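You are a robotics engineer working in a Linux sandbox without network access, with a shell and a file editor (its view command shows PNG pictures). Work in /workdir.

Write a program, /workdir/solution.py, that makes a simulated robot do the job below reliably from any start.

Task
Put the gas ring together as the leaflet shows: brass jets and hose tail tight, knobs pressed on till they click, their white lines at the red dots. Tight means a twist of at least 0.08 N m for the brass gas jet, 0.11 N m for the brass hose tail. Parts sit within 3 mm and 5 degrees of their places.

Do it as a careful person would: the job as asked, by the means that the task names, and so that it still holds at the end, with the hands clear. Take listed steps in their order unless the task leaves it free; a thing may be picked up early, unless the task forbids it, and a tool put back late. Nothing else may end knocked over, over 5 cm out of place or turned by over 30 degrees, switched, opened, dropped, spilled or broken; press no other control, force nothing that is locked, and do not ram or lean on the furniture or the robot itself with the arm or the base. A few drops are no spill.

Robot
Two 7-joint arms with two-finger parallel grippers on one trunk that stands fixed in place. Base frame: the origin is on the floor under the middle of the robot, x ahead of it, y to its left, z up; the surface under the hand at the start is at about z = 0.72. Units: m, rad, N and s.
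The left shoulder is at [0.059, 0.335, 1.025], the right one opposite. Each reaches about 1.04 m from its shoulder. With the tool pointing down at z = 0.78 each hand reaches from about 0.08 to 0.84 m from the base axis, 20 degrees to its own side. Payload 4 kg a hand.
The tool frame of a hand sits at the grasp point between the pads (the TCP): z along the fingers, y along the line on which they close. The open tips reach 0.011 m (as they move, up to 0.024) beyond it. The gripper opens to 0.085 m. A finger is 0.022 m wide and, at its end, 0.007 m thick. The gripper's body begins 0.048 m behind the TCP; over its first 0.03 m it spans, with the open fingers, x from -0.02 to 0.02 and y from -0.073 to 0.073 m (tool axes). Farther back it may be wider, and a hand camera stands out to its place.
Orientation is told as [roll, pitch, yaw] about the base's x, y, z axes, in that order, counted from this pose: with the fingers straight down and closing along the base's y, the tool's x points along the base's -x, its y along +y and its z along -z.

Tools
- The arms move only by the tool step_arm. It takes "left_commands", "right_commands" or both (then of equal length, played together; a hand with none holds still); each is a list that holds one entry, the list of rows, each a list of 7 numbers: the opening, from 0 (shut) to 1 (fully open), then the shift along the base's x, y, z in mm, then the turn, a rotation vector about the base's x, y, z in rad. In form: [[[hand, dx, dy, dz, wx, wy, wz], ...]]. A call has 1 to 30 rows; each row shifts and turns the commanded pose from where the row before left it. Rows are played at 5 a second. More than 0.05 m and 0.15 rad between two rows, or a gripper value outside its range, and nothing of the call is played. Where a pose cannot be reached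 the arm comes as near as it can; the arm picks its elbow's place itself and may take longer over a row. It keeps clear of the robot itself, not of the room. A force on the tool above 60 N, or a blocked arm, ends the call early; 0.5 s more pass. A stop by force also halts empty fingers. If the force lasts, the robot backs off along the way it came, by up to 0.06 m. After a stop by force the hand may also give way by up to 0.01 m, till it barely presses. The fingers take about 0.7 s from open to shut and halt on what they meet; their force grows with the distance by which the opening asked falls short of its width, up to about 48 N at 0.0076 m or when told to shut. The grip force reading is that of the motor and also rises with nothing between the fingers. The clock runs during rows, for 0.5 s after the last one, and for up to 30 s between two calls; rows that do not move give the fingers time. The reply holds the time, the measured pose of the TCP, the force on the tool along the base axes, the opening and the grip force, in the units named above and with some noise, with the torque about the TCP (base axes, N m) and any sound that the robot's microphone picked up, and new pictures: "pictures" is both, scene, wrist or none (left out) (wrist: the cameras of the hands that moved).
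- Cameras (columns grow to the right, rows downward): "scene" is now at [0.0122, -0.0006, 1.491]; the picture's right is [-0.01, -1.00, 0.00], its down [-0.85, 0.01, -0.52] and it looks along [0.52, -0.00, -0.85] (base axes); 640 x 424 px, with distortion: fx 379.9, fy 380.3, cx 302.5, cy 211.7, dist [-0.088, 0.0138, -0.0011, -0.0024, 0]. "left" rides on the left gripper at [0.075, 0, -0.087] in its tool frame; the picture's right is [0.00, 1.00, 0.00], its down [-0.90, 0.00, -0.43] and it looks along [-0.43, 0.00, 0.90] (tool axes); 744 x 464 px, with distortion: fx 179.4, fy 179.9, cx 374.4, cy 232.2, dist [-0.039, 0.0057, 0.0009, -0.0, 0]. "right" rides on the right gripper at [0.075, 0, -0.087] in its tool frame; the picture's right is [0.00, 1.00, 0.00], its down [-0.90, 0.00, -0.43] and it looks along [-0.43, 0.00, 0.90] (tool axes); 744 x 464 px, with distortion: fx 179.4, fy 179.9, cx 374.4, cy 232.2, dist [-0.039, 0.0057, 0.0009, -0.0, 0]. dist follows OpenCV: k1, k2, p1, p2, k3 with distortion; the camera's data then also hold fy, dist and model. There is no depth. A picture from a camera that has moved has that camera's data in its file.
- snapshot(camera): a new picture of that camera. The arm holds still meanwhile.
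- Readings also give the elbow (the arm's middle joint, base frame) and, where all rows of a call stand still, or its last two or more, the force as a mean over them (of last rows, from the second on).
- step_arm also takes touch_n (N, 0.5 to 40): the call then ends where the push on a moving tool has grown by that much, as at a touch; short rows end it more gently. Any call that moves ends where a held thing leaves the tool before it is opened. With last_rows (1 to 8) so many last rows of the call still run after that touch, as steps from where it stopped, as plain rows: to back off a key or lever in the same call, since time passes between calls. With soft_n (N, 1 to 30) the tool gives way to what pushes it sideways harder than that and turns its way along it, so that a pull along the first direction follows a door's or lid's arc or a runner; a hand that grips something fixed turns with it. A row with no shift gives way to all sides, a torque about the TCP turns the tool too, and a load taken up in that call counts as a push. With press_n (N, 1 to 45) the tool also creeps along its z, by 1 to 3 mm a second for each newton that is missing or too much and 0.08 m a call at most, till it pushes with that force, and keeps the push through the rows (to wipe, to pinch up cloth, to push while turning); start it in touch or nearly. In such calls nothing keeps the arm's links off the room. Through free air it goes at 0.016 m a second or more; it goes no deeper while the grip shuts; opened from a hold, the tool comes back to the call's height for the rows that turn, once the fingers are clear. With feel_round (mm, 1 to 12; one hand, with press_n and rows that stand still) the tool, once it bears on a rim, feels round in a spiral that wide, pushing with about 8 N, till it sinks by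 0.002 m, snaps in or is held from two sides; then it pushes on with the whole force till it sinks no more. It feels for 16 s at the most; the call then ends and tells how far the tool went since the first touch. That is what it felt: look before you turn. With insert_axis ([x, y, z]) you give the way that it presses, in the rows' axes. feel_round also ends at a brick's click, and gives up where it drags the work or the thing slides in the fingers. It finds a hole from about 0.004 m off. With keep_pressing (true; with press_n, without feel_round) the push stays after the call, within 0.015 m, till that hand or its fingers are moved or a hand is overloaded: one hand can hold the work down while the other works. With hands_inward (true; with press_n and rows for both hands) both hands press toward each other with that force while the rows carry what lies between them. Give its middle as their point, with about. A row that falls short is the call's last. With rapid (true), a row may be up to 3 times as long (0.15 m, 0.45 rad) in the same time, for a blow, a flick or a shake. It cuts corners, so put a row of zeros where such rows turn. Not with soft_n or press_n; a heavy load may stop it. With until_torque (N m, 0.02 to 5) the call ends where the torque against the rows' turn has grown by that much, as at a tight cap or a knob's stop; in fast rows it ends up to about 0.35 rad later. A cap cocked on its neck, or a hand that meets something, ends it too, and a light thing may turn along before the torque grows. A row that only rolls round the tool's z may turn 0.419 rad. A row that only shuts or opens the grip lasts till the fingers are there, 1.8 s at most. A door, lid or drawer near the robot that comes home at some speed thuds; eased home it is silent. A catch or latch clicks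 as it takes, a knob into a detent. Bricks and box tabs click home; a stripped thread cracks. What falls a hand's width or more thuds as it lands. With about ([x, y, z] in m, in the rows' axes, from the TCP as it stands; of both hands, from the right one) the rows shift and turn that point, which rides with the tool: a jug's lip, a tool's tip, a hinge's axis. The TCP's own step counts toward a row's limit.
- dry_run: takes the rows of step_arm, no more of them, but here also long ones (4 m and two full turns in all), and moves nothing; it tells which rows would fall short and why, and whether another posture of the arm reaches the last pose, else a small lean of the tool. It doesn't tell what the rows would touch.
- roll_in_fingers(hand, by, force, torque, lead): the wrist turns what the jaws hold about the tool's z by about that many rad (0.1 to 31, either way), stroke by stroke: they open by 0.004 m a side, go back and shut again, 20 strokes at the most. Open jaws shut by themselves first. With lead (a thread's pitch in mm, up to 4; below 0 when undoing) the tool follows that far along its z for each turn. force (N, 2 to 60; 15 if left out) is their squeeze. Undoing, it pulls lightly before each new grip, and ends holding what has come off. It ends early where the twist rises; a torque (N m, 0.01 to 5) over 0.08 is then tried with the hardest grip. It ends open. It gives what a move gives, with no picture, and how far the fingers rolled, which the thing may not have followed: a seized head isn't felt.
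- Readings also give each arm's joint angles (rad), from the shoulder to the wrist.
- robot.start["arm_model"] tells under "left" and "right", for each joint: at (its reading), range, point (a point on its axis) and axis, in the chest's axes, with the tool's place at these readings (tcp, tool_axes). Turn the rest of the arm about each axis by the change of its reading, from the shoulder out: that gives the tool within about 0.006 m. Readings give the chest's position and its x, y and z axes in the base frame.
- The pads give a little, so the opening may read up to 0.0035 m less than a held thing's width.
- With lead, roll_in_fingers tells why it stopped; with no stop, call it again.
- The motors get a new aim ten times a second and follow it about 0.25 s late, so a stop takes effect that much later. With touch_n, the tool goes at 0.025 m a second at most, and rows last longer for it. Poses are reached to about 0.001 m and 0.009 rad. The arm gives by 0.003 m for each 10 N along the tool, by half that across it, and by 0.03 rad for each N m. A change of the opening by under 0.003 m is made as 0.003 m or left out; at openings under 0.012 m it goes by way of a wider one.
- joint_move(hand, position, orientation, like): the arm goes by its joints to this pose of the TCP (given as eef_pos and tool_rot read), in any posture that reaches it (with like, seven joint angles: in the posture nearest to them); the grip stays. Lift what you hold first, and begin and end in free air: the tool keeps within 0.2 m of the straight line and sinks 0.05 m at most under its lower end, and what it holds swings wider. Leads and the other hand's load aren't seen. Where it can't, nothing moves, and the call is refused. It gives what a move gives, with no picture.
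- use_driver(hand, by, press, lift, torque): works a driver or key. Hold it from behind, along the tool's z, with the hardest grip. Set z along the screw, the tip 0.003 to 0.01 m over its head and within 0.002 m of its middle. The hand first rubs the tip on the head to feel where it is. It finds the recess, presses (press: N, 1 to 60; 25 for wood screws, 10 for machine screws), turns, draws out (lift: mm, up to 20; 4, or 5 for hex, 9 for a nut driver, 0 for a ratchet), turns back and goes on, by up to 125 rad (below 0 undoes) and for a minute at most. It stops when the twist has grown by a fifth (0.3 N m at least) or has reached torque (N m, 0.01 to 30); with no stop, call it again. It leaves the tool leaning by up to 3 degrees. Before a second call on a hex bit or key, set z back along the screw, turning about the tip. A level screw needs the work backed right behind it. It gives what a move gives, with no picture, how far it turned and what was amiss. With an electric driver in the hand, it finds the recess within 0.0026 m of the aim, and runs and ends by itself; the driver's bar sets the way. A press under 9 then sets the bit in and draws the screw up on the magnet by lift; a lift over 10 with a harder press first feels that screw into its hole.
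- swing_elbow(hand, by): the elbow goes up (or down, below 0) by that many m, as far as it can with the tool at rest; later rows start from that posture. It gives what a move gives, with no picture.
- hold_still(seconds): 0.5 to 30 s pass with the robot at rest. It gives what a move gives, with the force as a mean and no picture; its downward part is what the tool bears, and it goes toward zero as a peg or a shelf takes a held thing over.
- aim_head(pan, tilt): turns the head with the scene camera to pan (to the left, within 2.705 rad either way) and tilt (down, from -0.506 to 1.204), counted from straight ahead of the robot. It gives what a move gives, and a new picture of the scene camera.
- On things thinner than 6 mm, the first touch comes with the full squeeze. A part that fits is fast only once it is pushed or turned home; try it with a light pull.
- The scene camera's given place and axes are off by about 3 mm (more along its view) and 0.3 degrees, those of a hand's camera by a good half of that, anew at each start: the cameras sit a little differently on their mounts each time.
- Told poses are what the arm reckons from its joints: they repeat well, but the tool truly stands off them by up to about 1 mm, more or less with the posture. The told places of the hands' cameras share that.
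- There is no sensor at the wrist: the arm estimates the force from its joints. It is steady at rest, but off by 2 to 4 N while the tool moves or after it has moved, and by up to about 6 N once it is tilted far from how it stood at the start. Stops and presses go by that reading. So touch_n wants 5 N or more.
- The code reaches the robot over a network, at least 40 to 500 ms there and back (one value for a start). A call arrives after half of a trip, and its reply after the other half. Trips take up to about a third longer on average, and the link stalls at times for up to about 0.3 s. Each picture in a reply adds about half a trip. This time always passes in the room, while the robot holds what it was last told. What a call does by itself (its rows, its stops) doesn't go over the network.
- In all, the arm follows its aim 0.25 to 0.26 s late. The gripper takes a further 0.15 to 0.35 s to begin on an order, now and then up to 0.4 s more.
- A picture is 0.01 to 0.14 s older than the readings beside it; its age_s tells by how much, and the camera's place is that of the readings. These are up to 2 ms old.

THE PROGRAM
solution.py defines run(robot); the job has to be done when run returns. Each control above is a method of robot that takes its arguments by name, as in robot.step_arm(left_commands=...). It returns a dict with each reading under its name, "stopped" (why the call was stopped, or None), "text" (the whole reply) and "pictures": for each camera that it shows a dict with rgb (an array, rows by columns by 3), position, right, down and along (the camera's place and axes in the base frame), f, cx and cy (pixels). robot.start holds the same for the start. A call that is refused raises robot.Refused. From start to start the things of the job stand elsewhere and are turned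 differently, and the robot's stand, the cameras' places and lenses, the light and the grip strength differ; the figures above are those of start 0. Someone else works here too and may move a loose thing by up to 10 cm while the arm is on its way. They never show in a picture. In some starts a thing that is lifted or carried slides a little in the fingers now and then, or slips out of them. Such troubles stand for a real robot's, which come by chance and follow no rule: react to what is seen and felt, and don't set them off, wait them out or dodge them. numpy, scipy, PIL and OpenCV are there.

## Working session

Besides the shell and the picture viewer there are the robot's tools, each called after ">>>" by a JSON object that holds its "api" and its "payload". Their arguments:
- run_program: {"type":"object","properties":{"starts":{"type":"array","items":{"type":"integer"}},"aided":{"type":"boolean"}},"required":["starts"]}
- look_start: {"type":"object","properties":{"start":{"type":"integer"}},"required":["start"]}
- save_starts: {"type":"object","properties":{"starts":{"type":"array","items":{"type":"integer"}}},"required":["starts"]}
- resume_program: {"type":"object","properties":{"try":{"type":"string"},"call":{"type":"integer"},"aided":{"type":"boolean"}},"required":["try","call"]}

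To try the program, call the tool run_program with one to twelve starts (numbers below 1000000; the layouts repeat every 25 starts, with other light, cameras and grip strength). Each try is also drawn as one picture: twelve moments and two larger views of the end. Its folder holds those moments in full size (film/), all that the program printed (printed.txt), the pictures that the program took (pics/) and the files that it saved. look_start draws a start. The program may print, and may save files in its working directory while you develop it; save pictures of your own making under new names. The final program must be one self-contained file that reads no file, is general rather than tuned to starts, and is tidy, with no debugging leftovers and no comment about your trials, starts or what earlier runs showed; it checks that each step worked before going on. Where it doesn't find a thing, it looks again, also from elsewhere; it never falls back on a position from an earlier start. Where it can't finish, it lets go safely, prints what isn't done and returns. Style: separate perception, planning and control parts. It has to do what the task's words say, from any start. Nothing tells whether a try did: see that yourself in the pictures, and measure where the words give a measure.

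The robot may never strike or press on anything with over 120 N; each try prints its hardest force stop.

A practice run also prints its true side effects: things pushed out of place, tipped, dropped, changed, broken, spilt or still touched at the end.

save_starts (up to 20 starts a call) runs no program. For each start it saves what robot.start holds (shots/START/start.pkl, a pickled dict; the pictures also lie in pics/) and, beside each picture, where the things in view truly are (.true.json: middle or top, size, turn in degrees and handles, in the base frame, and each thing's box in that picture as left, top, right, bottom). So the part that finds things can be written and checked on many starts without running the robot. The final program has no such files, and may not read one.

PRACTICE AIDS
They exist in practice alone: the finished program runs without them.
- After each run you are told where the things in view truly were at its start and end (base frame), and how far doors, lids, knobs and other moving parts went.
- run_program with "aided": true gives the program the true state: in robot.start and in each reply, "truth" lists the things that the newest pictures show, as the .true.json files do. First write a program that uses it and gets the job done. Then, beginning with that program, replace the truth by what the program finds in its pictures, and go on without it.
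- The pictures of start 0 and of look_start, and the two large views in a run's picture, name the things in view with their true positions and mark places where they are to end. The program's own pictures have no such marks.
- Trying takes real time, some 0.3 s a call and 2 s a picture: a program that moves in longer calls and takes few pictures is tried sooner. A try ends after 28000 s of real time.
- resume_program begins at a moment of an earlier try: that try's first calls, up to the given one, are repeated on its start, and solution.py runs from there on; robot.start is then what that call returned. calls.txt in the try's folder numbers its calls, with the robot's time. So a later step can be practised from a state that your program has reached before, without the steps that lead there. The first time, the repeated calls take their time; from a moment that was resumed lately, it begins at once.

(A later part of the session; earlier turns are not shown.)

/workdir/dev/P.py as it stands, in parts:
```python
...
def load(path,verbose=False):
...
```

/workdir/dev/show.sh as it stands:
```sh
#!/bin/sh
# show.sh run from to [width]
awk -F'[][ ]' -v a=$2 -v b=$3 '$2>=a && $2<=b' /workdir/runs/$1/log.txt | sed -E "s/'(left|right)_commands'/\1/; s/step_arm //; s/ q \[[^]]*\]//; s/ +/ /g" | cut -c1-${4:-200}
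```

```bash
cd /workdir && python - <<'E'
import pickle,glob
for r in sorted(glob.glob('runs/01[23]*')):
    L=pickle.load(open(f'{r}/log.pkl','rb'))
    seq={}
    for v in L['views']:
        for t in v['truth']:
            if 'brass' in t['name'] and t['centre'][2]>.79 and t['centre'][0]>.7:
                k=(t['name'],round(t['centre'][1]/.05))
                e=(t['centre'][2],t['yaw'])
                s=seq.setdefault(k,[])
                if not s or s[-1][1:]!=e: s.append((v['call'],)+e)
    print(r); [print('  ',k,s) for k,s in seq.items()]
E
grep -n -i "roll_in\|until_torque" runs/00*/solution.py | head -20; sed -n 1,60p runs/006_start2/printed.txt | cut -c1-260
```

```text
runs/012_start2
   ('brass hose tail', 1) [(41, 0.822, -131.0), (49, 0.798, -128.0), (94, 0.795, 175.0)]
   ('brass gas jet', 3) [(99, 0.822, 118.0), (105, 0.798, 118.0), (135, 0.795, 117.0)]
   ('brass gas jet', -1) [(140, 0.823, 6.0), (146, 0.798, 6.0), (164, 0.797, 95.0)]
runs/013_start1
   ('brass hose tail', 1) [(69, 0.798, 105.0), (127, 0.794, 106.0)]
   ('brass gas jet', 3) [(140, 0.798, 168.0), (178, 0.795, 167.0)]
   ('brass gas jet', -1) [(192, 0.798, -84.0), (250, 0.795, -84.0)]
runs/013_start17
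   ('brass hose tail', 1) [(74, 0.798, 105.0), (132, 0.794, 105.0)]
   ('brass gas jet', 3) [(149, 0.798, -161.0), (183, 0.795, -161.0)]
   ('brass gas jet', -1) [(196, 0.798, -46.0), (262, 0.795, -46.0)]
runs/013_start19
   ('brass hose tail', 1) [(61, 0.798, 132.0), (139, 0.794, 131.0)]
   ('brass gas jet', 3) [(152, 0.798, -89.0), (199, 0.795, -89.0)]
runs/013_start2
   ('brass hose tail', 1) [(47, 0.798, -131.0), (134, 0.794, -133.0), (876, 0.794, -135.0)]
   ('brass gas jet', 3) [(727, 0.798, 119.0), (761, 0.795, 120.0), (876, 0.795, 118.0)]
   ('brass gas jet', -1) [(776, 0.798, -7.0), (863, 0.795, -8.0), (876, 0.795, -9.0), (905, 0.795, -10.0)]
runs/013_start21
   ('brass hose tail', 1) [(69, 0.798, 80.0), (156, 0.794, 80.0)]
   ('brass gas jet', 3) [(207, 0.798, -78.0), (241, 0.795, -77.0)]
   ('brass gas jet', -1) [(255, 0.798, -104.0), (313, 0.795, -104.0)]
runs/013_start4
   ('brass hose tail', -1) [(75, 0.798, -120.0), (133, 0.794, -120.0), (207, 0.794, -121.0)]
   ('brass gas jet', 1) [(147, 0.798, -126.0), (193, 0.795, -126.0)]
   ('brass gas jet', -3) [(207, 0.798, 55.0), (241, 0.795, 54.0)]
runs/005_start2/solution.py:59:        L.call('roll_in_fingers',hand='left',by=6.28,force=15,torque=0.12,lead=1.0); d=L.snap(); print(things(d,'brass gas jet'))
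runs/006_start2/solution.py:64:    L.call('roll_in_fingers',hand='left',by=16.5,force=15,torque=0.12,lead=1.0); L.snap('jet')
runs/007_start2/solution.py:76:    L.call('roll_in_fingers',hand='left',by=17,force=15,torque=0.12,lead=1.0); L.snap('jet')
    brass gas jet [0.516, 0.089, 0.739] yaw 104.0 tilt 0 [0.73, 0.748]
   grip 0.0185 41.6
    brass gas jet [0.516, 0.09, 0.739] yaw 104.0 tilt 0 [0.73, 0.748]
    brass gas jet [0.516, 0.09, 0.842] yaw 104.0 tilt 0 [0.833, 0.851]
    brass gas jet [0.716, 0.14, 0.805] yaw 104.0 tilt 0 [0.796, 0.814]
[0.7166 0.1404 0.8225] [0.8, 1.4, -0.6]
[0.7163 0.1405 0.8213] [0.8, 2.1, -0.9]
[0.7164 0.1404 0.8202] [0.6, 1.5, -0.6]
[0.7166 0.1403 0.819 ] [1.2, 1.3, -0.8]
[0.7176 0.1402 0.8178] [1.7, 1.0, -0.9]
[0.7175 0.1402 0.8178] [1.8, 1.0, -0.8]
[0.7173 0.1403 0.8165] [1.3, 0.8, 0.1]
[0.7173 0.1403 0.8165] [0.9, 1.1, 2.1]
[0.7173 0.1403 0.8165] [0.6, 1.2, 3.9]
    brass gas jet [0.717, 0.14, 0.798] yaw 105.0 tilt 0 [0.789, 0.807]
roll_in_fingers t 97.0 p [0.7172, 0.1401, 0.8145] r [0.004, -0.002, -0.18] F [0.5, -0.5, -0.3] T [0.18, 0.02, -0.17] o 0.0285 0.1 J4/7 0.693 2.848 ['fingers rolled: 15.882', 'strokes: 6']
    brass gas jet [0.717, 0.14, 0.796] yaw -82.0 tilt 0 [0.787, 0.805]
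go err [-0.4  0.5 -0.4] [-0.005 -0.004  2.705] t 100.0 p [0.7168, 0.1406, 0.8141] r [0.004, -0.002, -0.611] F [1.0, 0.8, 0.0] T [-0.07, 0.1, -0.02] o 0.0281 0.1 J4/7 0.686 3.06 ['left hand out of reach, approached as far as the arm can: row 4 (row 4: joint 7 a
   grip 0.0189 42.0
-0.619 0.01 [2.1, -2.1, 0.2] []
-0.626 -0.02 [4.8, -2.4, -0.2] []
-0.626 -0.03 [4.6, -2.4, -0.2] []
    brass gas jet [0.717, 0.14, 0.796] yaw -84.0 tilt 0 [0.787, 0.805]
-0.635 -0.04 [7.3, -3.2, 0.0] []
-0.635 -0.06 [7.5, -2.9, -0.1] []
-0.644 -0.07 [8.2, -4.3, -0.4] []
    brass gas jet [0.717, 0.14, 0.796] yaw -85.0 tilt 0 [0.787, 0.805]
-0.644 -0.05 [11.0, -4.6, -0.5] []
-0.651 -0.06 [11.2, -4.5, -0.3] []
-0.652 -0.06 [11.8, -5.7, -0.2] []
    brass gas jet [0.717, 0.14, 0.796] yaw -85.0 tilt 0 [0.787, 0.805]
-0.662 -0.03 [11.5, -6.2, -0.1] []
-0.662 -0.05 [9.8, -5.6, 0.7] []
-0.662 -0.02 [11.8, -5.8, 0.9] []
    brass gas jet [0.715, 0.141, 0.796] yaw -86.0 tilt 0 [0.787, 0.805]
-0.663 -0.01 [11.7, -7.2, 1.1] []
-0.674 0.03 [11.8, -7.2, 1.4] []
-0.676 0.04 [12.3, -8.6, 1.3] []
    brass gas jet [0.715, 0.141, 0.796] yaw -87.0 tilt 0 [0.787, 0.805]
-0.676 0.03 [12.1, -8.3, 1.2] []
-0.677 0.0 [10.7, -8.8, 1.7] []
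-0.682 0.0 [10.9, -8.9, 1.3] []
    brass gas jet [0.713, 0.142, 0.796] yaw -87.0 tilt 0 [0.787, 0.805]
-0.686 -0.02 [10.6, -10.0, 1.9] []
-0.686 -0.01 [10.3, -9.9, 1.8] []
-0.693 -0.01 [10.6, -10.0, 1.4] []
    brass gas jet [0.713, 0.142, 0.796] yaw -88.0 tilt 0 [0.787, 0.805]
-0.693 -0.04 [10.4, -10.6, 1.4] []
-0.7 0.01 [10.5, -10.9, 1.6] []
-0.7 -0.02 [10.7, -10.7, 1.5] []
    brass gas jet [0.712, 0.143, 0.796] yaw -89.0 tilt 0 [0.787, 0.805]
go err [ -7.    9.3 -43.4] [ 0.018 -0.036 -1.251] t 132.9 p [0.7102, 0.1494, 0.8207] r [0.019, -0.033, -0.684] F [0.6, 0.1, -0.4] T [0.04, 0.06, -0.07] o 0.0396 0.1 J4/7 0.822 3.06 ['left hand out of reach, approached as far as the arm can: row 1 (row 1: joint
    brass gas jet [0.712, 0.143, 0.796] yaw -89.0 tilt 0 [0.787, 0.805]
go err [101.    1.2 -39.7] [ 0.007 -0.039 -0.719] t 134.4 p [0.701, 0.1512, 0.8203] r [0.02, -0.033, -0.719] F [1.2, 0.0, 1.0] T [-0.02, 0.13, 0.06] o 0.0396 0.0 J4/7 0.885 3.056 ['left hand out of reach, approached as far as the arm can: row 1 (row 1: joint 7
go err [101.3   1.5 -39. ] [ 0.04  -0.013 -0.715] t 137.0 p [0.6213, 0.1915, 0.821] r [0.019, -0.037, 0.419] F [1.0, 0.0, -1.3] T [0.04, -0.02, -0.05] o 0.0488 0.0 J4/7 1.3 1.679 
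    gas ring knob [0.52, 0.19, 0.74] yaw -25.0 tilt 0 [0.73, 0.75]
go err [101.3   1.  -39.2] [ 0.039 -0.009 -0.718] t 138.6 p [0.6213, 0.191, 0.8208] r [0.021, -0.033, 0.416] F [0.9, -0.3, -1.3] T [0.07, -0.06, -0.05] o 0.0488 0.0 J4/7 1.297 1.684 
go err [103.7  -3.1  34.8] [ 0.04  -0.014 -0.722] t 140.5 p [0.6237, 0.1869, 0.7932] r [0.019, -0.037, 0.412] F [-1.0, -0.8, 3.7] T [-0.1, 0.22, -0.07] o 0.0488 0.5 J4/7 1.307 1.681 ['stops so far: 1, the hardest at 80 N', 'stopped in row 6 (left hand): the fo
    gas ring knob [0.52, 0.19, 0.74] yaw -25.0 tilt 0 [0.73, 0.75]
go err [ 0.7  1.8 -2.7] [ 0.001 -0.006  0.001] t 145.0 p [0.5207, 0.1918, 0.8573] r [-0.005, -0.003, 1.135] F [0.2, -0.6, -0.6] T [0.16, -0.11, 0.0] o 0.0129 0.0 J4/7 1.642 0.703 ['stops so far: 1, the hardest at 80 N']
```

```bash
cd /workdir; sed -n '/===== left drip/,$p' runs/013_start1/log.txt | sed -E "s/'(left|right)_commands'/\1/; s/step_arm //; s/ +/ /g; s/T \[[^]]*\]//" | cut -c1-420 | head -48
```

```text
[302 710] ===== left drip ring
[302 710] sits_on left drip ring False [-157.5 325.2 -42. ]
[302 710] plan drip ring ('left', 38, 38, 'seat')
[303 714] {right: 12} [ 401.2 -318.3 979.2] [0.002, -0.005, -1.749] F [-1.6, 0.6, -1.5]  o 0.0 39.4 q [-0.956, 0.675, -1.595, 1.89, 0.702, 1.342, 0.557] 
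[304 718] {left: 15, 'pictures': 'wrist'} [587.5 372.1 807.5] [-0.661, -0.003, -2.881] F [0.0, -0.5, 1.6]  o 0.0167 0.1 q [0.4, 1.009, 0.319, 1.281, 0.344, 1.204, -0.62] 
[304 718] confirm view 71 drip ring [561.1 465.9 737.8] tilt 0 yaw -0 score 0.53 TRUE err [0.1 0.9 0.8] tilt 0 z [0.73, 0.745] moved [-0.1 -0. 0. ]
[305 720] {left: 5, 'touch_n': 9} [577.8 401.8 768.2] [-0.663, -0.003, -2.881] F [-0.7, 0.5, 1.2]  o 0.0167 0.2 q [0.365, 1.049, 0.328, 1.356, 0.358, 1.08, -0.635] 
[306 722] {left: 3, 'touch_n': 8} [576.3 407.8 761.2] [-0.661, 0.005, -2.883] F [-2.1, 1.5, 1.1]  o 0.0167 0.0 q [0.361, 1.054, 0.333, 1.375, 0.363, 1.049, -0.644] 
[307 723] {left: 1} [576.6 407.6 761.7] [-0.662, 0.007, -2.883] F [-1.4, 1.4, 1.4]  o 0.0044 44.9 q [0.363, 1.052, 0.333, 1.377, 0.363, 1.047, -0.646] 
[308 726] {left: 13} [687.5 88. 855.2] [-0.662, 0.007, 2.609] F [-1.1, 0.5, 0.6]  o 0.0044 45.4 q [0.717, 1.098, 0.185, 0.857, 0.517, 1.295, -0.269] 
[309 728] {left: 5, 'touch_n': 8} [686.9 88.4 810.5] [-0.668, 0.003, 2.611] F [-0.8, 0.5, 1.4]  o 0.0044 44.7 q [0.723, 1.159, 0.192, 0.876, 0.52, 1.236, -0.314] 
[310 730] {left: 6, 'touch_n': 5} [687.5 87.3 799.1] [-0.658, 0.004, 2.611] F [-1.0, -0.8, 3.5]  o 0.0 39.1 q [0.717, 1.175, 0.187, 0.871, 0.515, 1.225, -0.318] !stopped in row 6 (left hand): the held thing left the tool; the commanded pose is now the measured one ['stopped in row 6 (left hand): the held thing left the tool; the commanded pose is now the measured one']
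[310 730] deliver False off [ 0.2 -0.6 -4.6]
[311 731] {left: 1} [688.1 88. 802.1] [-0.66, 0.005, 2.611] F [0.6, 1.8, 5.5]  o 0.0075 0.0 q [0.717, 1.173, 0.188, 0.871, 0.515, 1.225, -0.316] 
[312 732] {left: 2} [668.5 55.6 846.2] [-0.658, 0.002, 2.611] F [-0.2, -0.2, 3.4]  o 0.0082 0.0 q [0.766, 1.129, 0.182, 0.815, 0.501, 1.34, -0.3] 
[313 735] {left: 9, 'pictures': 'wrist'} [643.8 101.9 840.9] [-0.002, -0.002, 2.615] F [0.5, -0.6, 2.7]  o 0.0082 0.0 q [0.307, 0.942, -0.152, 1.038, 0.136, 1.169, 0.079] 
[314 737] {left: 8, 'pictures': 'wrist'} [714.8 223.2 834.1] [-0.002, -0.002, 2.615] F [0.0, -0.4, 2.2]  o 0.0082 0.0 q [0.11, 1.051, -0.148, 0.826, 0.138, 1.274, 0.302] 
[314 737] dots False [[array([-0.5, -0. ])], [array([-0.2, -0.2])]]
[314 737] inspect True [72, 73] drip ring [717.7 140.1 779.7] tilt 0 yaw -45 score 0.55 TRUE err [-0.3 0.1 0.7] tilt 0 z [0.772, 0.787]
[314 737] sits_on left drip ring True [-0. -0.1 -0.1]
[314 737] ===== right drip ring
[314 737] sits_on right drip ring False [-165.5 -293.2 -42. ]
[314 737] plan drip ring ('left', 38, 38, 'seat')
[315 741] {left: 20, 'pictures': 'wrist'} [ 486.6 -276.8 843.6] [-0.6, 0.108, 1.347] F [15.6, 21.6, 1.6]  o 0.0167 0.1 q [1.119, 0.941, 0.002, 1.22, 0.71, 0.63, 0.133] ['left hand out of reach, approached as far as the arm can: row 17 (row 17: the arm would meet the other arm; short by 0.032 m and 0.07 rad)']
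[315 741] EXC in travel Hindered('the arm fell short')
[315 741] EXC in carry Hindered('the arm fell short')
[316 742] {left: 1} [ 486.5 -276.9 843.8] [-0.6, 0.112, 1.345] F [15.2, 20.7, 1.5]  o 0.0167 0.1 q [1.117, 0.939, 0.0, 1.223, 0.71, 0.625, 0.133] 
[317 744] {left: 2} [ 462.2 -255. 854.9] [-0.546, 0.05, 1.421] F [1.8, -1.2, 0.1]  o 0.0167 0.2 q [1.14, 0.909, -0.017, 1.211, 0.653, 0.775, 0.14] !stopped in row 2 (left hand): the arm was blocked (hand on the other arm); the commanded pose is now the measured one ['stopped in row 2 (left hand): the arm was blocked (hand on the other arm); the commanded pose is now the measured one']
[318 748] {left: 16} [400.6 362.5 980. ] [-0.012, 0.0, 1.737] F [-0.7, -2.2, 3.5]  o 0.0167 0.0 q [-0.201, 0.154, -0.117, 1.92, 0.023, 1.056, 1.478] 
[319 750] {right: 8, 'pictures': 'wrist'} [ 461.9 -385.1 790.9] [-0.019, 0.003, -1.746] F [-0.6, -0.6, -0.8]  o 0.0 39.0 q [-0.841, 1.03, -1.19, 1.936, 1.117, 1.075, 0.531] 
[320 753] {right: 7, 'pictures': 'wrist'} [ 611.7 -403.7 789. ] [-0.003, 0.005, -1.747] F [0.3, 0.0, -1.2]  o 0.0 38.9 q [-0.653, 1.183, -1.148, 1.391, 1.084, 1.26, 0.82] 
[320 753] dots False [[], []]
[320 753] inspect True [74, 75] drip ring [ 551.4 -346.5 737.8] tilt 0 yaw -0 score 0.63 TRUE err [0.4 0.5 0.8] tilt 0 z [0.73, 0.745]
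[320 753] sits_on right drip ring False [-165. -293.3 -42. ]
[320 753] plan drip ring ('left', 38, 38, 'seat')
[321 755] {right: 9} [ 399.5 -319.4 979.3] [0.002, 0.0, -1.745] F [0.3, -1.3, -1.7]  o 0.0 39.2 q [-0.97, 0.667, -1.593, 1.894, 0.691, 1.332, 0.572] 
[322 760] {left: 20, 'pictures': 'wrist'} [ 483.3 -299. 828.5] [-0.75, 0.084, 1.295] F [-1.3, 0.0, -1.1]  o 0.0167 0.2 q [1.285, 1.0, 0.206, 1.264, 0.841, 0.506, -0.079] !stopped in row 20 (left hand): the arm was blocked (hand on the other arm); the commanded pose is now the measured one ['stopped in row 20 (left hand): the arm was blocked (hand on the other arm); the commanded pose is now the measured one']
[322 760] EXC in travel Hindered('stopped in row 20 (left hand): the arm was blocked (hand on the other arm); the commanded pose is now the measured one')
[322 760] EXC in carry Hindered('stopped in row 20 (left hand): the arm was blocked (hand on the other arm); the commanded pose is now the measured one')
[323 762] {left: 1} [ 487.8 -294.3 834.8] [-0.74, 0.049, 1.333] F [1.1, 0.7, 3.9]  o 0.0167 0.1 q [1.269, 1.007, 0.173, 1.204, 0.805, 0.606, -0.023] 
[324 763] {left: 2} [ 448.6 -282.9 879.2] [-0.74, 0.051, 1.334] F [-1.2, -0.4, 2.8]  o 0.0167 0.0 q [1.33, 0.894, 0.173, 1.299, 0.803, 0.654, -0.042] 
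[325 767] {left: 17} [398.7 361.7 979.2] [0.002, 0.0, 1.745] F [-1.4, -0.4, 2.1]  o 0.0167 0.0 q [-0.115, 0.157, -0.021, 1.918, 0.003, 1.068, 1.489] 
[326 770] {right: 8, 'pictures': 'wrist'} [ 489.7 -411.8 791.2] [0.056, -0.074, -1.745] F [-1.0, 0.9, -1.4]  o 0.0 39.5 q [-0.817, 1.018, -1.155, 1.908, 1.213, 1.086, 0.504] 
[326 770] EXC in travel Hindered('the arm fell short')
[326 770] EXC in inspect Hindered('the arm fell short')
[327 771] {right: 1} [ 489.7 -411.7 791.3] [0.058, -0.074, -1.745] F [-0.9, 0.9, -1.5]  o 0.0082 0.1 q [-0.817, 1.018, -1.155, 1.908, 1.213, 1.086, 0.504] 
[328 772] {right: 2} [ 487.7 -407.3 851.2] [0.059, -0.073, -1.745] F [0.2, -2.4, 0.2]  o 0.0082 0.0 q [-0.855, 0.923, -1.26, 1.868, 1.082, 1.176, 0.581] 
[329 773] {right: 5} [ 398.6 -318.6 979.5] [0.0, -0.004, -1.747] F [0.2, 0.0, -2.0]  o 0.0082 0.0 q [-0.965, 0.674, -1.602, 1.895, 0.698, 1.34, 0.557] 
```

```bash
cd /workdir && sed -i 's#s/ q \\\[\[^\]\]\*\\\]//; ##' dev/show.sh && cat dev/show.sh && dev/show.sh 013_start2 860 878 430 | sed -E 's/T \[[^]]*\]//'; python - <<'E'
import pickle
L=pickle.load(open('/workdir/runs/013_start2/log.pkl','rb'))
for h in L['model']: print(h,L['model'][h]['range'])
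E
```

```text
#!/bin/sh
# show.sh run from to [width]
awk -F'[][ ]' -v a=$2 -v b=$3 '$2>=a && $2<=b' /workdir/runs/$1/log.txt | sed -E "s/'(left|right)_commands'/\1/; s/step_arm //; s/ +/ /g" | cut -c1-${4:-200}
[860 2197] {right: 12} [715.5 -58.7 814.2] [-0.003, 0.178, -1.831] F [0.2, 0.0, -0.2]  o 0.0278 0.0 q [0.15, 1.183, -0.609, 0.735, 0.443, 1.216, 0.796] 
[860 2197] screw False [-10 -1 2 -1 -7 1 -8 0 -10 1 -5 10 7 15 1 14 7 14 7 7]
[861 2198] {right: 1} [715.3 -58.2 814.4] [-0.002, 0.176, -1.831] F [-0.9, -0.4, -1.6]  o 0.0278 0.0 q [0.15, 1.182, -0.609, 0.738, 0.443, 1.213, 0.792] 
[862 2199] {right: 2} [712.9 -69.4 873. ] [-0.002, 0.178, -1.833] F [-1.2, -0.4, -2.5]  o 0.0278 0.0 q [0.14, 1.11, -0.618, 0.7, 0.419, 1.318, 0.81] 
[863 2201] {right: 5, 'pictures': 'wrist'} [ 762.2 -120.3 852.9] [0.164, 0.127, -1.826] F [-0.1, 0.0, -1.2]  o 0.0278 0.1 q [0.113, 1.107, -0.541, 0.759, 0.508, 1.159, 0.817] 
[864 2203] {right: 6, 'pictures': 'wrist'} [636.7 -81.4 849. ] [0.002, 0.005, -1.829] F [0.6, -1.7, -2.3]  o 0.0278 0.1 q [0.176, 0.997, -0.562, 1.021, 0.49, 1.239, 0.637] 
[864 2203] dots False [[], [array([-0.9, -0.7])]]
[864 2203] inspect True [59, 60] gas jet [716.2 -55.6 794.8] tilt 5 yaw -15 score 0.61 TRUE err [ 0.2 -0.6 -0.2] tilt 0 z [0.786, 0.804]
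[864 2203] sits_on right gas jet False [-1.4 -1.4 -3.5]
[864 2203] plan gas jet ('right', 5, 10, 'seat')
[865 2207] {right: 9, 'pictures': 'wrist'} [707.6 -60.3 873.1] [-0.011, 0.075, -2.62] F [1.5, -1.8, -1.1]  o 0.0314 0.0 q [0.278, 1.096, -0.396, 0.642, 0.342, 1.37, 0.01] 
[865 2207] confirm view 61 gas jet [716.2 -55.5 794.9] tilt 5 yaw -16 score 0.65 TRUE err [ 0.2 -0.5 -0.1] tilt 0 z [0.786, 0.804] moved [-0.1 0.1 0.1]
[866 2210] {right: 5, 'touch_n': 9} [711.6 -58.9 823.8] [-0.004, 0.089, -2.628] F [1.0, 0.6, -1.4]  o 0.0314 0.1 q [0.274, 1.133, -0.379, 0.726, 0.351, 1.239, -0.016] 
[867 2212] {right: 3, 'touch_n': 8} [711.8 -56.8 814.2] [0.005, 0.086, -2.635] F [0.1, 0.1, -0.5]  o 0.0314 0.1 q [0.283, 1.147, -0.37, 0.723, 0.356, 1.23, -0.03] 
[868 2213] {right: 1} [711.6 -57.5 814. ] [0.005, 0.086, -2.637] F [0.4, 0.2, -0.2]  o 0.0189 41.7 q [0.281, 1.145, -0.37, 0.728, 0.354, 1.227, -0.03] 
[869 2215] {right: 3} [704.9 -60.6 814.1] [-0.009, 0.136, -2.625] F [-1.3, -2.3, -13.5]  o 0.0189 42.1 q [0.236, 1.087, -0.412, 0.881, 0.382, 1.098, -0.051] 
[869 2215] EXC in travel Hindered('the arm fell short')
[869 2215] EXC in deliver Hindered('the arm fell short')
[870 2216] {right: 2} [704.2 -60.4 814.9] [-0.009, 0.044, -2.625] F [-2.2, -3.9, -6.7]  o 0.0189 41.7 q [0.278, 1.164, -0.394, 0.681, 0.361, 1.299, -0.009] !stopped in row 2 (right hand): the arm was blocked; the commanded pose is now the measured one ['stopped in row 2 (right hand): the arm was blocked; the commanded pose is now the measured one']
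[870 2216] EXC in travel Hindered('stopped in row 2 (right hand): the arm was blocked; the commanded pose is now the measured one')
[870 2216] EXC in deliver Hindered('stopped in row 2 (right hand): the arm was blocked; the commanded pose is now the measured one')
[871 2218] {right: 30, 'touch_n': 6} [704.2 -60.4 814.9] [-0.009, 0.041, -2.625] F [-2.2, -3.8, -6.4]  o 0.0189 42.1 q [0.279, 1.164, -0.391, 0.679, 0.36, 1.3, -0.009] !stopped in row 3 (right hand): the force on the tool changed by as much as was asked; the commanded pose now lies on the row's line, as far along as the tool got ["stopped in row 3 (right hand): the force on the tool changed by as much as was
[872 2219] {right: 30, 'touch_n': 6} [704.2 -60.4 814.9] [-0.009, 0.044, -2.625] F [-2.1, -3.8, -6.2]  o 0.0189 42.0 q [0.279, 1.164, -0.389, 0.679, 0.356, 1.299, -0.009] !stopped in row 3 (right hand): the force on the tool changed by as much as was asked; the commanded pose now lies on the row's line, as far along as the tool got ["stopped in row 3 (right hand): the force on the tool changed by as much as
[873 2220] {right: 30, 'touch_n': 6} [704.3 -60.4 814.9] [-0.01, 0.044, -2.625] F [-2.1, -3.6, -2.4]  o 0.0189 41.2 q [0.281, 1.164, -0.387, 0.679, 0.354, 1.299, -0.007] !stopped in row 3 (right hand): the force on the tool changed by as much as was asked; the commanded pose now lies on the row's line, as far along as the tool got ["stopped in row 3 (right hand): the force on the tool changed by as much as 
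[874 2222] {right: 1} [704.5 -60.2 815.4] [-0.009, 0.044, -2.625] F [-0.2, -0.4, -1.5]  o 0.0266 0.2 q [0.281, 1.164, -0.387, 0.679, 0.354, 1.299, -0.007] 
[875 2223] {right: 2} [701.8 -61.9 875.1] [-0.01, 0.044, -2.625] F [-0.7, 0.7, -1.9]  o 0.0266 0.1 q [0.288, 1.107, -0.389, 0.607, 0.337, 1.422, 0.01] 
[876 2225] {right: 6, 'pictures': 'wrist'} [ 703.7 -141.5 853.3] [0.0, 0.002, -2.623] F [-0.2, 0.6, -0.9]  o 0.0266 0.1 q [0.166, 1.077, -0.379, 0.747, 0.339, 1.358, 0.093] 
[877 2228] {right: 7, 'pictures': 'wrist'} [633.9 -19.4 853.5] [0.002, -0.005, -2.625] F [0.4, -0.5, -1.3]  o 0.0266 0.1 q [0.367, 1.026, -0.361, 0.857, 0.319, 1.307, -0.133] 
[877 2228] dots True [[array([-3.6, -0.4])], [array([-6.6, -0.4])]]
[878 2229] {right: 5, 'pictures': 'wrist'} [591.6 54.1 912.5] [-0.002, 0.005, -2.627] F [-0.8, -1.1, -0.2]  o 0.0266 0.2 q [0.501, 0.984, -0.382, 0.756, 0.319, 1.438, -0.248] 
left [[-3.05433, 3.05433], [-2.19911, 2.19911], [-3.05433, 3.05433], [0.03491, 2.53073], [-3.05433, 3.05433], [-2.04204, 2.04204], [-3.05433, 3.05433]]
right [[-3.05433, 3.05433], [-2.19911, 2.19911], [-3.05433, 3.05433], [0.03491, 2.53073], [-3.05433, 3.05433], [-2.04204, 2.04204], [-3.05433, 3.05433]]
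```

```bash
cd /workdir && dev/show.sh 013_start4 318 334 330 | sed -E 's/T \[[^]]*\]//'; dev/show.sh 013_start21 72 150 330 | awk '/left: 1[45]\}/' | sed -E 's/ q .*//' | head -20;  dev/show.sh 013_start21 330 338 330 | sed -E 's/ q \[[^]]*\]//'
```

```text
[318 822] {right: 1} [ 619.6 -105.2 819. ] [0.005, 0.0, -1.834] F [-6.9, -4.7, 24.7]  o 0.0 26.4 q [0.108, 0.99, -0.6, 1.176, 0.553, 1.129, 0.581] 
[319 823] {right: 2} [ 619.3 -104.3 865. ] [0.002, 0.001, -1.834] F [0.4, -0.1, 0.6]  o 0.0 28.5 q [0.108, 0.934, -0.618, 1.131, 0.518, 1.222, 0.609] 
[320 825] {right: 6, 'pictures': 'wrist'} [ 540.4 -130.6 836.8] [0.002, 0.0, -1.834] F [-0.4, -0.3, 1.6]  o 0.0 27.9 q [0.04, 0.808, -0.613, 1.522, 0.525, 0.979, 0.503] 
[321 828] {right: 8, 'pictures': 'wrist'} [ 674.9 -166.5 836.1] [0.002, 0.0, -1.834] F [1.0, -0.4, 0.9]  o 0.0 28.4 q [0.026, 1.04, -0.602, 0.983, 0.539, 1.251, 0.763] 
[321 828] dots False [[], [None, array([-0. , 0.1])]]
[321 828] inspect True [84, 85] knob [ 618.8 -104.7 785.5] tilt 0 yaw 93 score 0.57 TRUE err [0.8 0.3 0.5] tilt 0 z [0.775, 0.795] spinerr 0
[321 828] sits_on right knob True [ 0.2 -0.3 0. ]
[321 828] ===== left drip ring
[321 828] sits_on left drip ring False [-185.8 304.9 -42. ]
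[321 828] plan drip ring ('right', 38, 38, 'seat')
[322 832] {right: 18, 'pictures': 'wrist'} [469.2 270.4 838.4] [0.591, 0.098, -1.302] F [16.2, -24.1, 0.3]  o 0.0168 0.1 q [0.963, 0.948, -0.33, 1.283, 1.077, 0.731, -0.056] ['right hand out of reach, approached as far as the arm can: row 15 (row 15: the arm would meet the other arm; short by 0.035 m and 0.05
[322 832] EXC in travel Hindered('the arm fell short')
[322 832] EXC in carry Hindered('the arm fell short')
[323 832] {right: 1} [469.2 270.2 838.4] [0.591, 0.098, -1.304] F [15.8, -24.1, -0.2]  o 0.0168 0.1 q [0.962, 0.948, -0.332, 1.283, 1.075, 0.731, -0.054] 
[324 834] {right: 2} [441.7 251.4 855.1] [0.55, 0.059, -1.349] F [0.1, -1.3, 1.3]  o 0.0168 0.1 q [0.984, 0.897, -0.349, 1.307, 1.0, 0.829, -0.04] !stopped in row 2 (right hand): the arm was blocked (hand on the other arm); the commanded pose is now the measured one ['stopped in row 2 (right hand): the arm wa
[325 839] {right: 16} [ 401. -369.8 981.3] [0.009, -0.01, -1.737] F [1.8, -0.6, 0.0]  o 0.0168 0.1 q [-0.63, 0.201, -0.613, 1.899, 0.143, 1.075, 1.365] 
[326 842] {left: 14, 'pictures': 'wrist'} [491.8 275.3 789.8] [0.033, 0.005, -2.983] F [-1.2, 0.9, -0.1]  o 0.0281 0.0 q [-0.087, 0.675, -0.276, 1.888, 0.253, 0.597, -0.497] 
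[327 845] {left: 7, 'pictures': 'wrist'} [474.8 407.8 787. ] [-0.004, 0.0, -2.971] F [-1.5, 0.0, 1.1]  o 0.0281 0.0 q [-0.384, 0.67, -0.288, 1.92, 0.323, 0.597, -0.284] 
[327 845] dots False [[], []]
[327 845] inspect True [86, 87] drip ring [532.1 345.5 737. ] tilt 0 yaw 1 score 0.63 TRUE err [0.1 0.5 0. ] tilt 0 z [0.73, 0.745]
[327 845] sits_on left drip ring False [-185.8 304.9 -42. ]
[327 845] plan drip ring ('right', 38, 38, 'seat')
[328 848] {left: 13} [400.6 310.9 980.2] [-0.003, 0.0, 1.744] F [-0.8, -0.2, 0.9]  o 0.0281 0.1 q [-0.735, 0.279, -0.972, 1.895, 0.258, 1.098, 1.059] 
[329 854] {right: 20, 'pictures': 'wrist'} [438.6 316.7 808.6] [0.66, 0.002, -1.288] F [0.4, -1.9, 1.2]  o 0.0168 0.1 q [1.127, 1.08, -0.274, 1.108, 1.11, 0.864, -0.08] 
[329 854] confirm view 88 drip ring [533.1 345.3 737. ] tilt 0 yaw 1 score 0.50 TRUE err [1.1 0.3 0. ] tilt 0 z [0.73, 0.745] moved [ 1. -0.2 0. ]
[330 857] {right: 6, 'touch_n': 9} [469.6 326. 769.1] [0.66, 0.002, -1.29] F [-1.8, -0.4, 3.1]  o 0.0168 0.1 q [1.103, 1.182, -0.26, 1.005, 1.114, 0.829, -0.042] 
[331 858] {right: 3, 'touch_n': 8} [475. 328.8 761.3] [0.667, -0.003, -1.29] F [-1.1, -1.5, 1.6]  o 0.0168 0.1 q [1.105, 1.204, -0.251, 0.981, 1.119, 0.826, -0.04] 
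[332 860] {right: 1} [474.8 328.7 761.4] [0.667, -0.004, -1.288] F [-0.5, -1.3, 1.5]  o 0.0 30.0 q [1.105, 1.204, -0.251, 0.983, 1.119, 0.826, -0.04] !stopped in row 1 (right hand): the held thing left the tool; the commanded pose is now the measured one ['stopped in row 1 (right hand): the held thing left t
[332 860] EXC in take Hindered("the fingers didn't close on the part")
[332 860] EXC in carry Hindered("the fingers didn't close on the part")
[333 861] {right: 1} [474.8 328.8 761.5] [0.667, -0.004, -1.288] F [-0.5, -1.7, 1.4]  o 0.008 0.1 q [1.105, 1.204, -0.251, 0.983, 1.119, 0.826, -0.04] 
[334 862] {right: 2} [438.9 318.1 808.3] [0.667, -0.002, -1.288] F [0.4, -1.0, 1.8]  o 0.008 0.0 q [1.14, 1.082, -0.257, 1.105, 1.103, 0.86, -0.082] 
[75 221] {left: 15} [769.7 48.9 803.5] [-0.008, 0.483, 2.088] F [-2.3, 0.9, 3.7] T [0.03, 0.39, -0.17] o 0.022 46.5
[79 232] {left: 15} [769.9 48.8 801.3] [0.005, 0.489, 2.101] F [-4.5, 2.4, 3.4] T [0.26, 0.1, -0.04] o 0.022 45.8
[83 242] {left: 15} [769.8 49.1 799.9] [0.0, 0.492, 2.082] F [-4.1, 3.0, 2.5] T [-0.03, 0.06, -0.06] o 0.0216 45.9
[87 252] {left: 15} [769.9 48.3 800.6] [-0.005, 0.484, 2.089] F [-1.1, 5.3, 3.4] T [-0.24, 0.08, -0.06] o 0.0216 45.7
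[91 263] {left: 15} [770.1 48.6 801.2] [-0.002, 0.491, 2.091] F [-0.5, 2.5, 2.7] T [0.17, 0.31, -0.28] o 0.0216 46.0
[95 273] {left: 15} [769.6 48.6 800.7] [-0.002, 0.489, 2.093] F [0.3, 4.0, 2.7] T [-0.1, 0.2, -0.24] o 0.022 46.2
[99 284] {left: 15} [770. 48.5 801.2] [0.002, 0.49, 2.1] F [0.3, 0.6, 2.9] T [0.08, 0.05, -0.08] o 0.022 45.5
[103 293] {left: 15} [770. 48.6 803.3] [0.003, 0.49, 2.091] F [1.5, 0.6, 2.6] T [0.26, 0.34, -0.27] o 0.0216 46.0
[107 304] {left: 15} [769.8 48.6 803.1] [-0.003, 0.489, 2.087] F [1.1, 2.4, 3.2] T [-0.17, 0.07, -0.25] o 0.0216 46.0
[111 314] {left: 15} [769.6 49.2 802.1] [0.0, 0.492, 2.095] F [1.4, -1.1, 2.4] T [-0.11, 0.07, -0.12] o 0.0216 45.3
[115 324] {left: 15} [769.9 48.9 803.1] [-0.002, 0.487, 2.089] F [0.8, 0.7, 3.7] T [0.02, 0.22, -0.45] o 0.0216 45.6
[119 334] {left: 15} [769.9 48.4 802.5] [0.0, 0.49, 2.089] F [0.6, -0.1, 3.2] T [0.03, 0.01, -0.07] o 0.0216 45.7
[123 344] {left: 15} [769.5 49.4 802.8] [0.005, 0.487, 2.103] F [0.6, 0.0, 1.4] T [-0.03, -0.06, -0.1] o 0.022 45.4
[127 353] {left: 15} [769.8 48.8 802.4] [-0.002, 0.487, 2.091] F [3.5, 0.3, 3.2] T [0.01, 0.3, -0.09] o 0.022 45.3
[131 363] {left: 15} [769.7 48.8 802.4] [-0.002, 0.485, 2.091] F [0.8, -1.6, 3.0] T [0.1, 0.23, 0.06] o 0.022 45.4
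[135 373] {left: 15} [770.2 48.4 802.2] [0.002, 0.492, 2.093] F [3.0, -0.1, 3.7] T [0.13, 0.17, -0.09] o 0.022 46.3
[139 383] {left: 15} [769.5 49.3 802.4] [0.0, 0.494, 2.094] F [1.9, -0.3, 4.0] T [0.0, 0.16, 0.02] o 0.022 45.8
[143 393] {left: 15} [770.2 47.9 802.9] [0.002, 0.489, 2.096] F [2.2, -2.5, 3.2] T [0.14, 0.21, -0.04] o 0.022 46.2
[147 403] {left: 15} [770. 48.5 802.4] [0.003, 0.49, 2.093] F [3.0, -0.2, 2.5] T [0.17, 0.16, 0.0] o 0.022 45.7
[330 856] {left: 6, 'pictures': 'wrist'} [573.5 138.5 827.4] [0.0, -0.002, 3.141] F [0.7, -1.4, -0.6] T [0.23, 0.17, 0.04] o 0.0416 0.1 
[331 858] {left: 8, 'pictures': 'wrist'} [573.6 -1.8 823.4] [0.0, -0.002, 3.141] F [0.4, -0.4, 0.0] T [0.25, 0.04, 0.03] o 0.0416 0.1 
[331 858] STOVE now [693.7 42.4 773.2] -0.17511923760415882
[331 858] inspect True [58, 59] knob [618. 91.2 787.2] tilt 0 yaw 86 score 0.55 TRUE err [ 0. -0.8 1.2] tilt 0 z [0.776, 0.796] spinerr -1
[331 858] sits_on left knob True [ 0.1 0.8 -0. ]
[332 861] {left: 4} [618.3 89.8 851.5] [-0.004, 0.004, 3.137] F [0.8, -0.5, 0.1] T [0.07, 0.29, -0.14] o 0.0 32.6 
[333 863] {left: 3, 'touch_n': 9} [618.4 92.2 825.4] [-0.002, -0.003, -3.137] F [1.0, -1.8, -1.2] T [0.44, 0.32, -0.11] o 0.0 32.1 
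[334 865] {left: 5, 'touch_n': 5} [617.6 90.6 820.7] [-0.002, -0.005, -3.138] F [0.8, -1.6, -0.2] T [0.47, 0.27, -0.08] o 0.0 36.1 !stopped in row 5 (left hand): the force on the tool changed by as much as was asked; the commanded pose now lies on the row's line, as far along
[335 866] {left: 2, 'touch_n': 5} [617.7 91.4 820.5] [0.005, 0.004, 3.136] F [0.9, -0.6, 0.6] T [0.32, 0.23, -0.03] o 0.0 32.7 !stopped in row 2 (left hand): the force on the tool changed by as much as was asked; the commanded pose now lies on the row's line, as far along as 
[336 867] {left: 2, 'touch_n': 5} [618.2 90.9 820.4] [-0.002, -0.003, -3.138] F [0.2, -0.2, 4.4] T [0.32, 0.23, 0.03] o 0.0 36.0 
[337 870] KEYS {'heard': 'snap'}
[337 870] {left: 8, 'press_n': 25} [617.7 90.5 819.3] [0.0, -0.002, -3.138] F [-8.8, 3.5, 25.8] T [0.43, 0.32, 0.03] o 0.0 35.6 ['heard: snap']
[337 870] press True
[338 871] {left: 1} [617.7 90.5 819.3] [0.0, -0.002, -3.138] F [-8.8, 3.6, 25.7] T [0.41, 0.31, 0.02] o 0.0 35.4 
```

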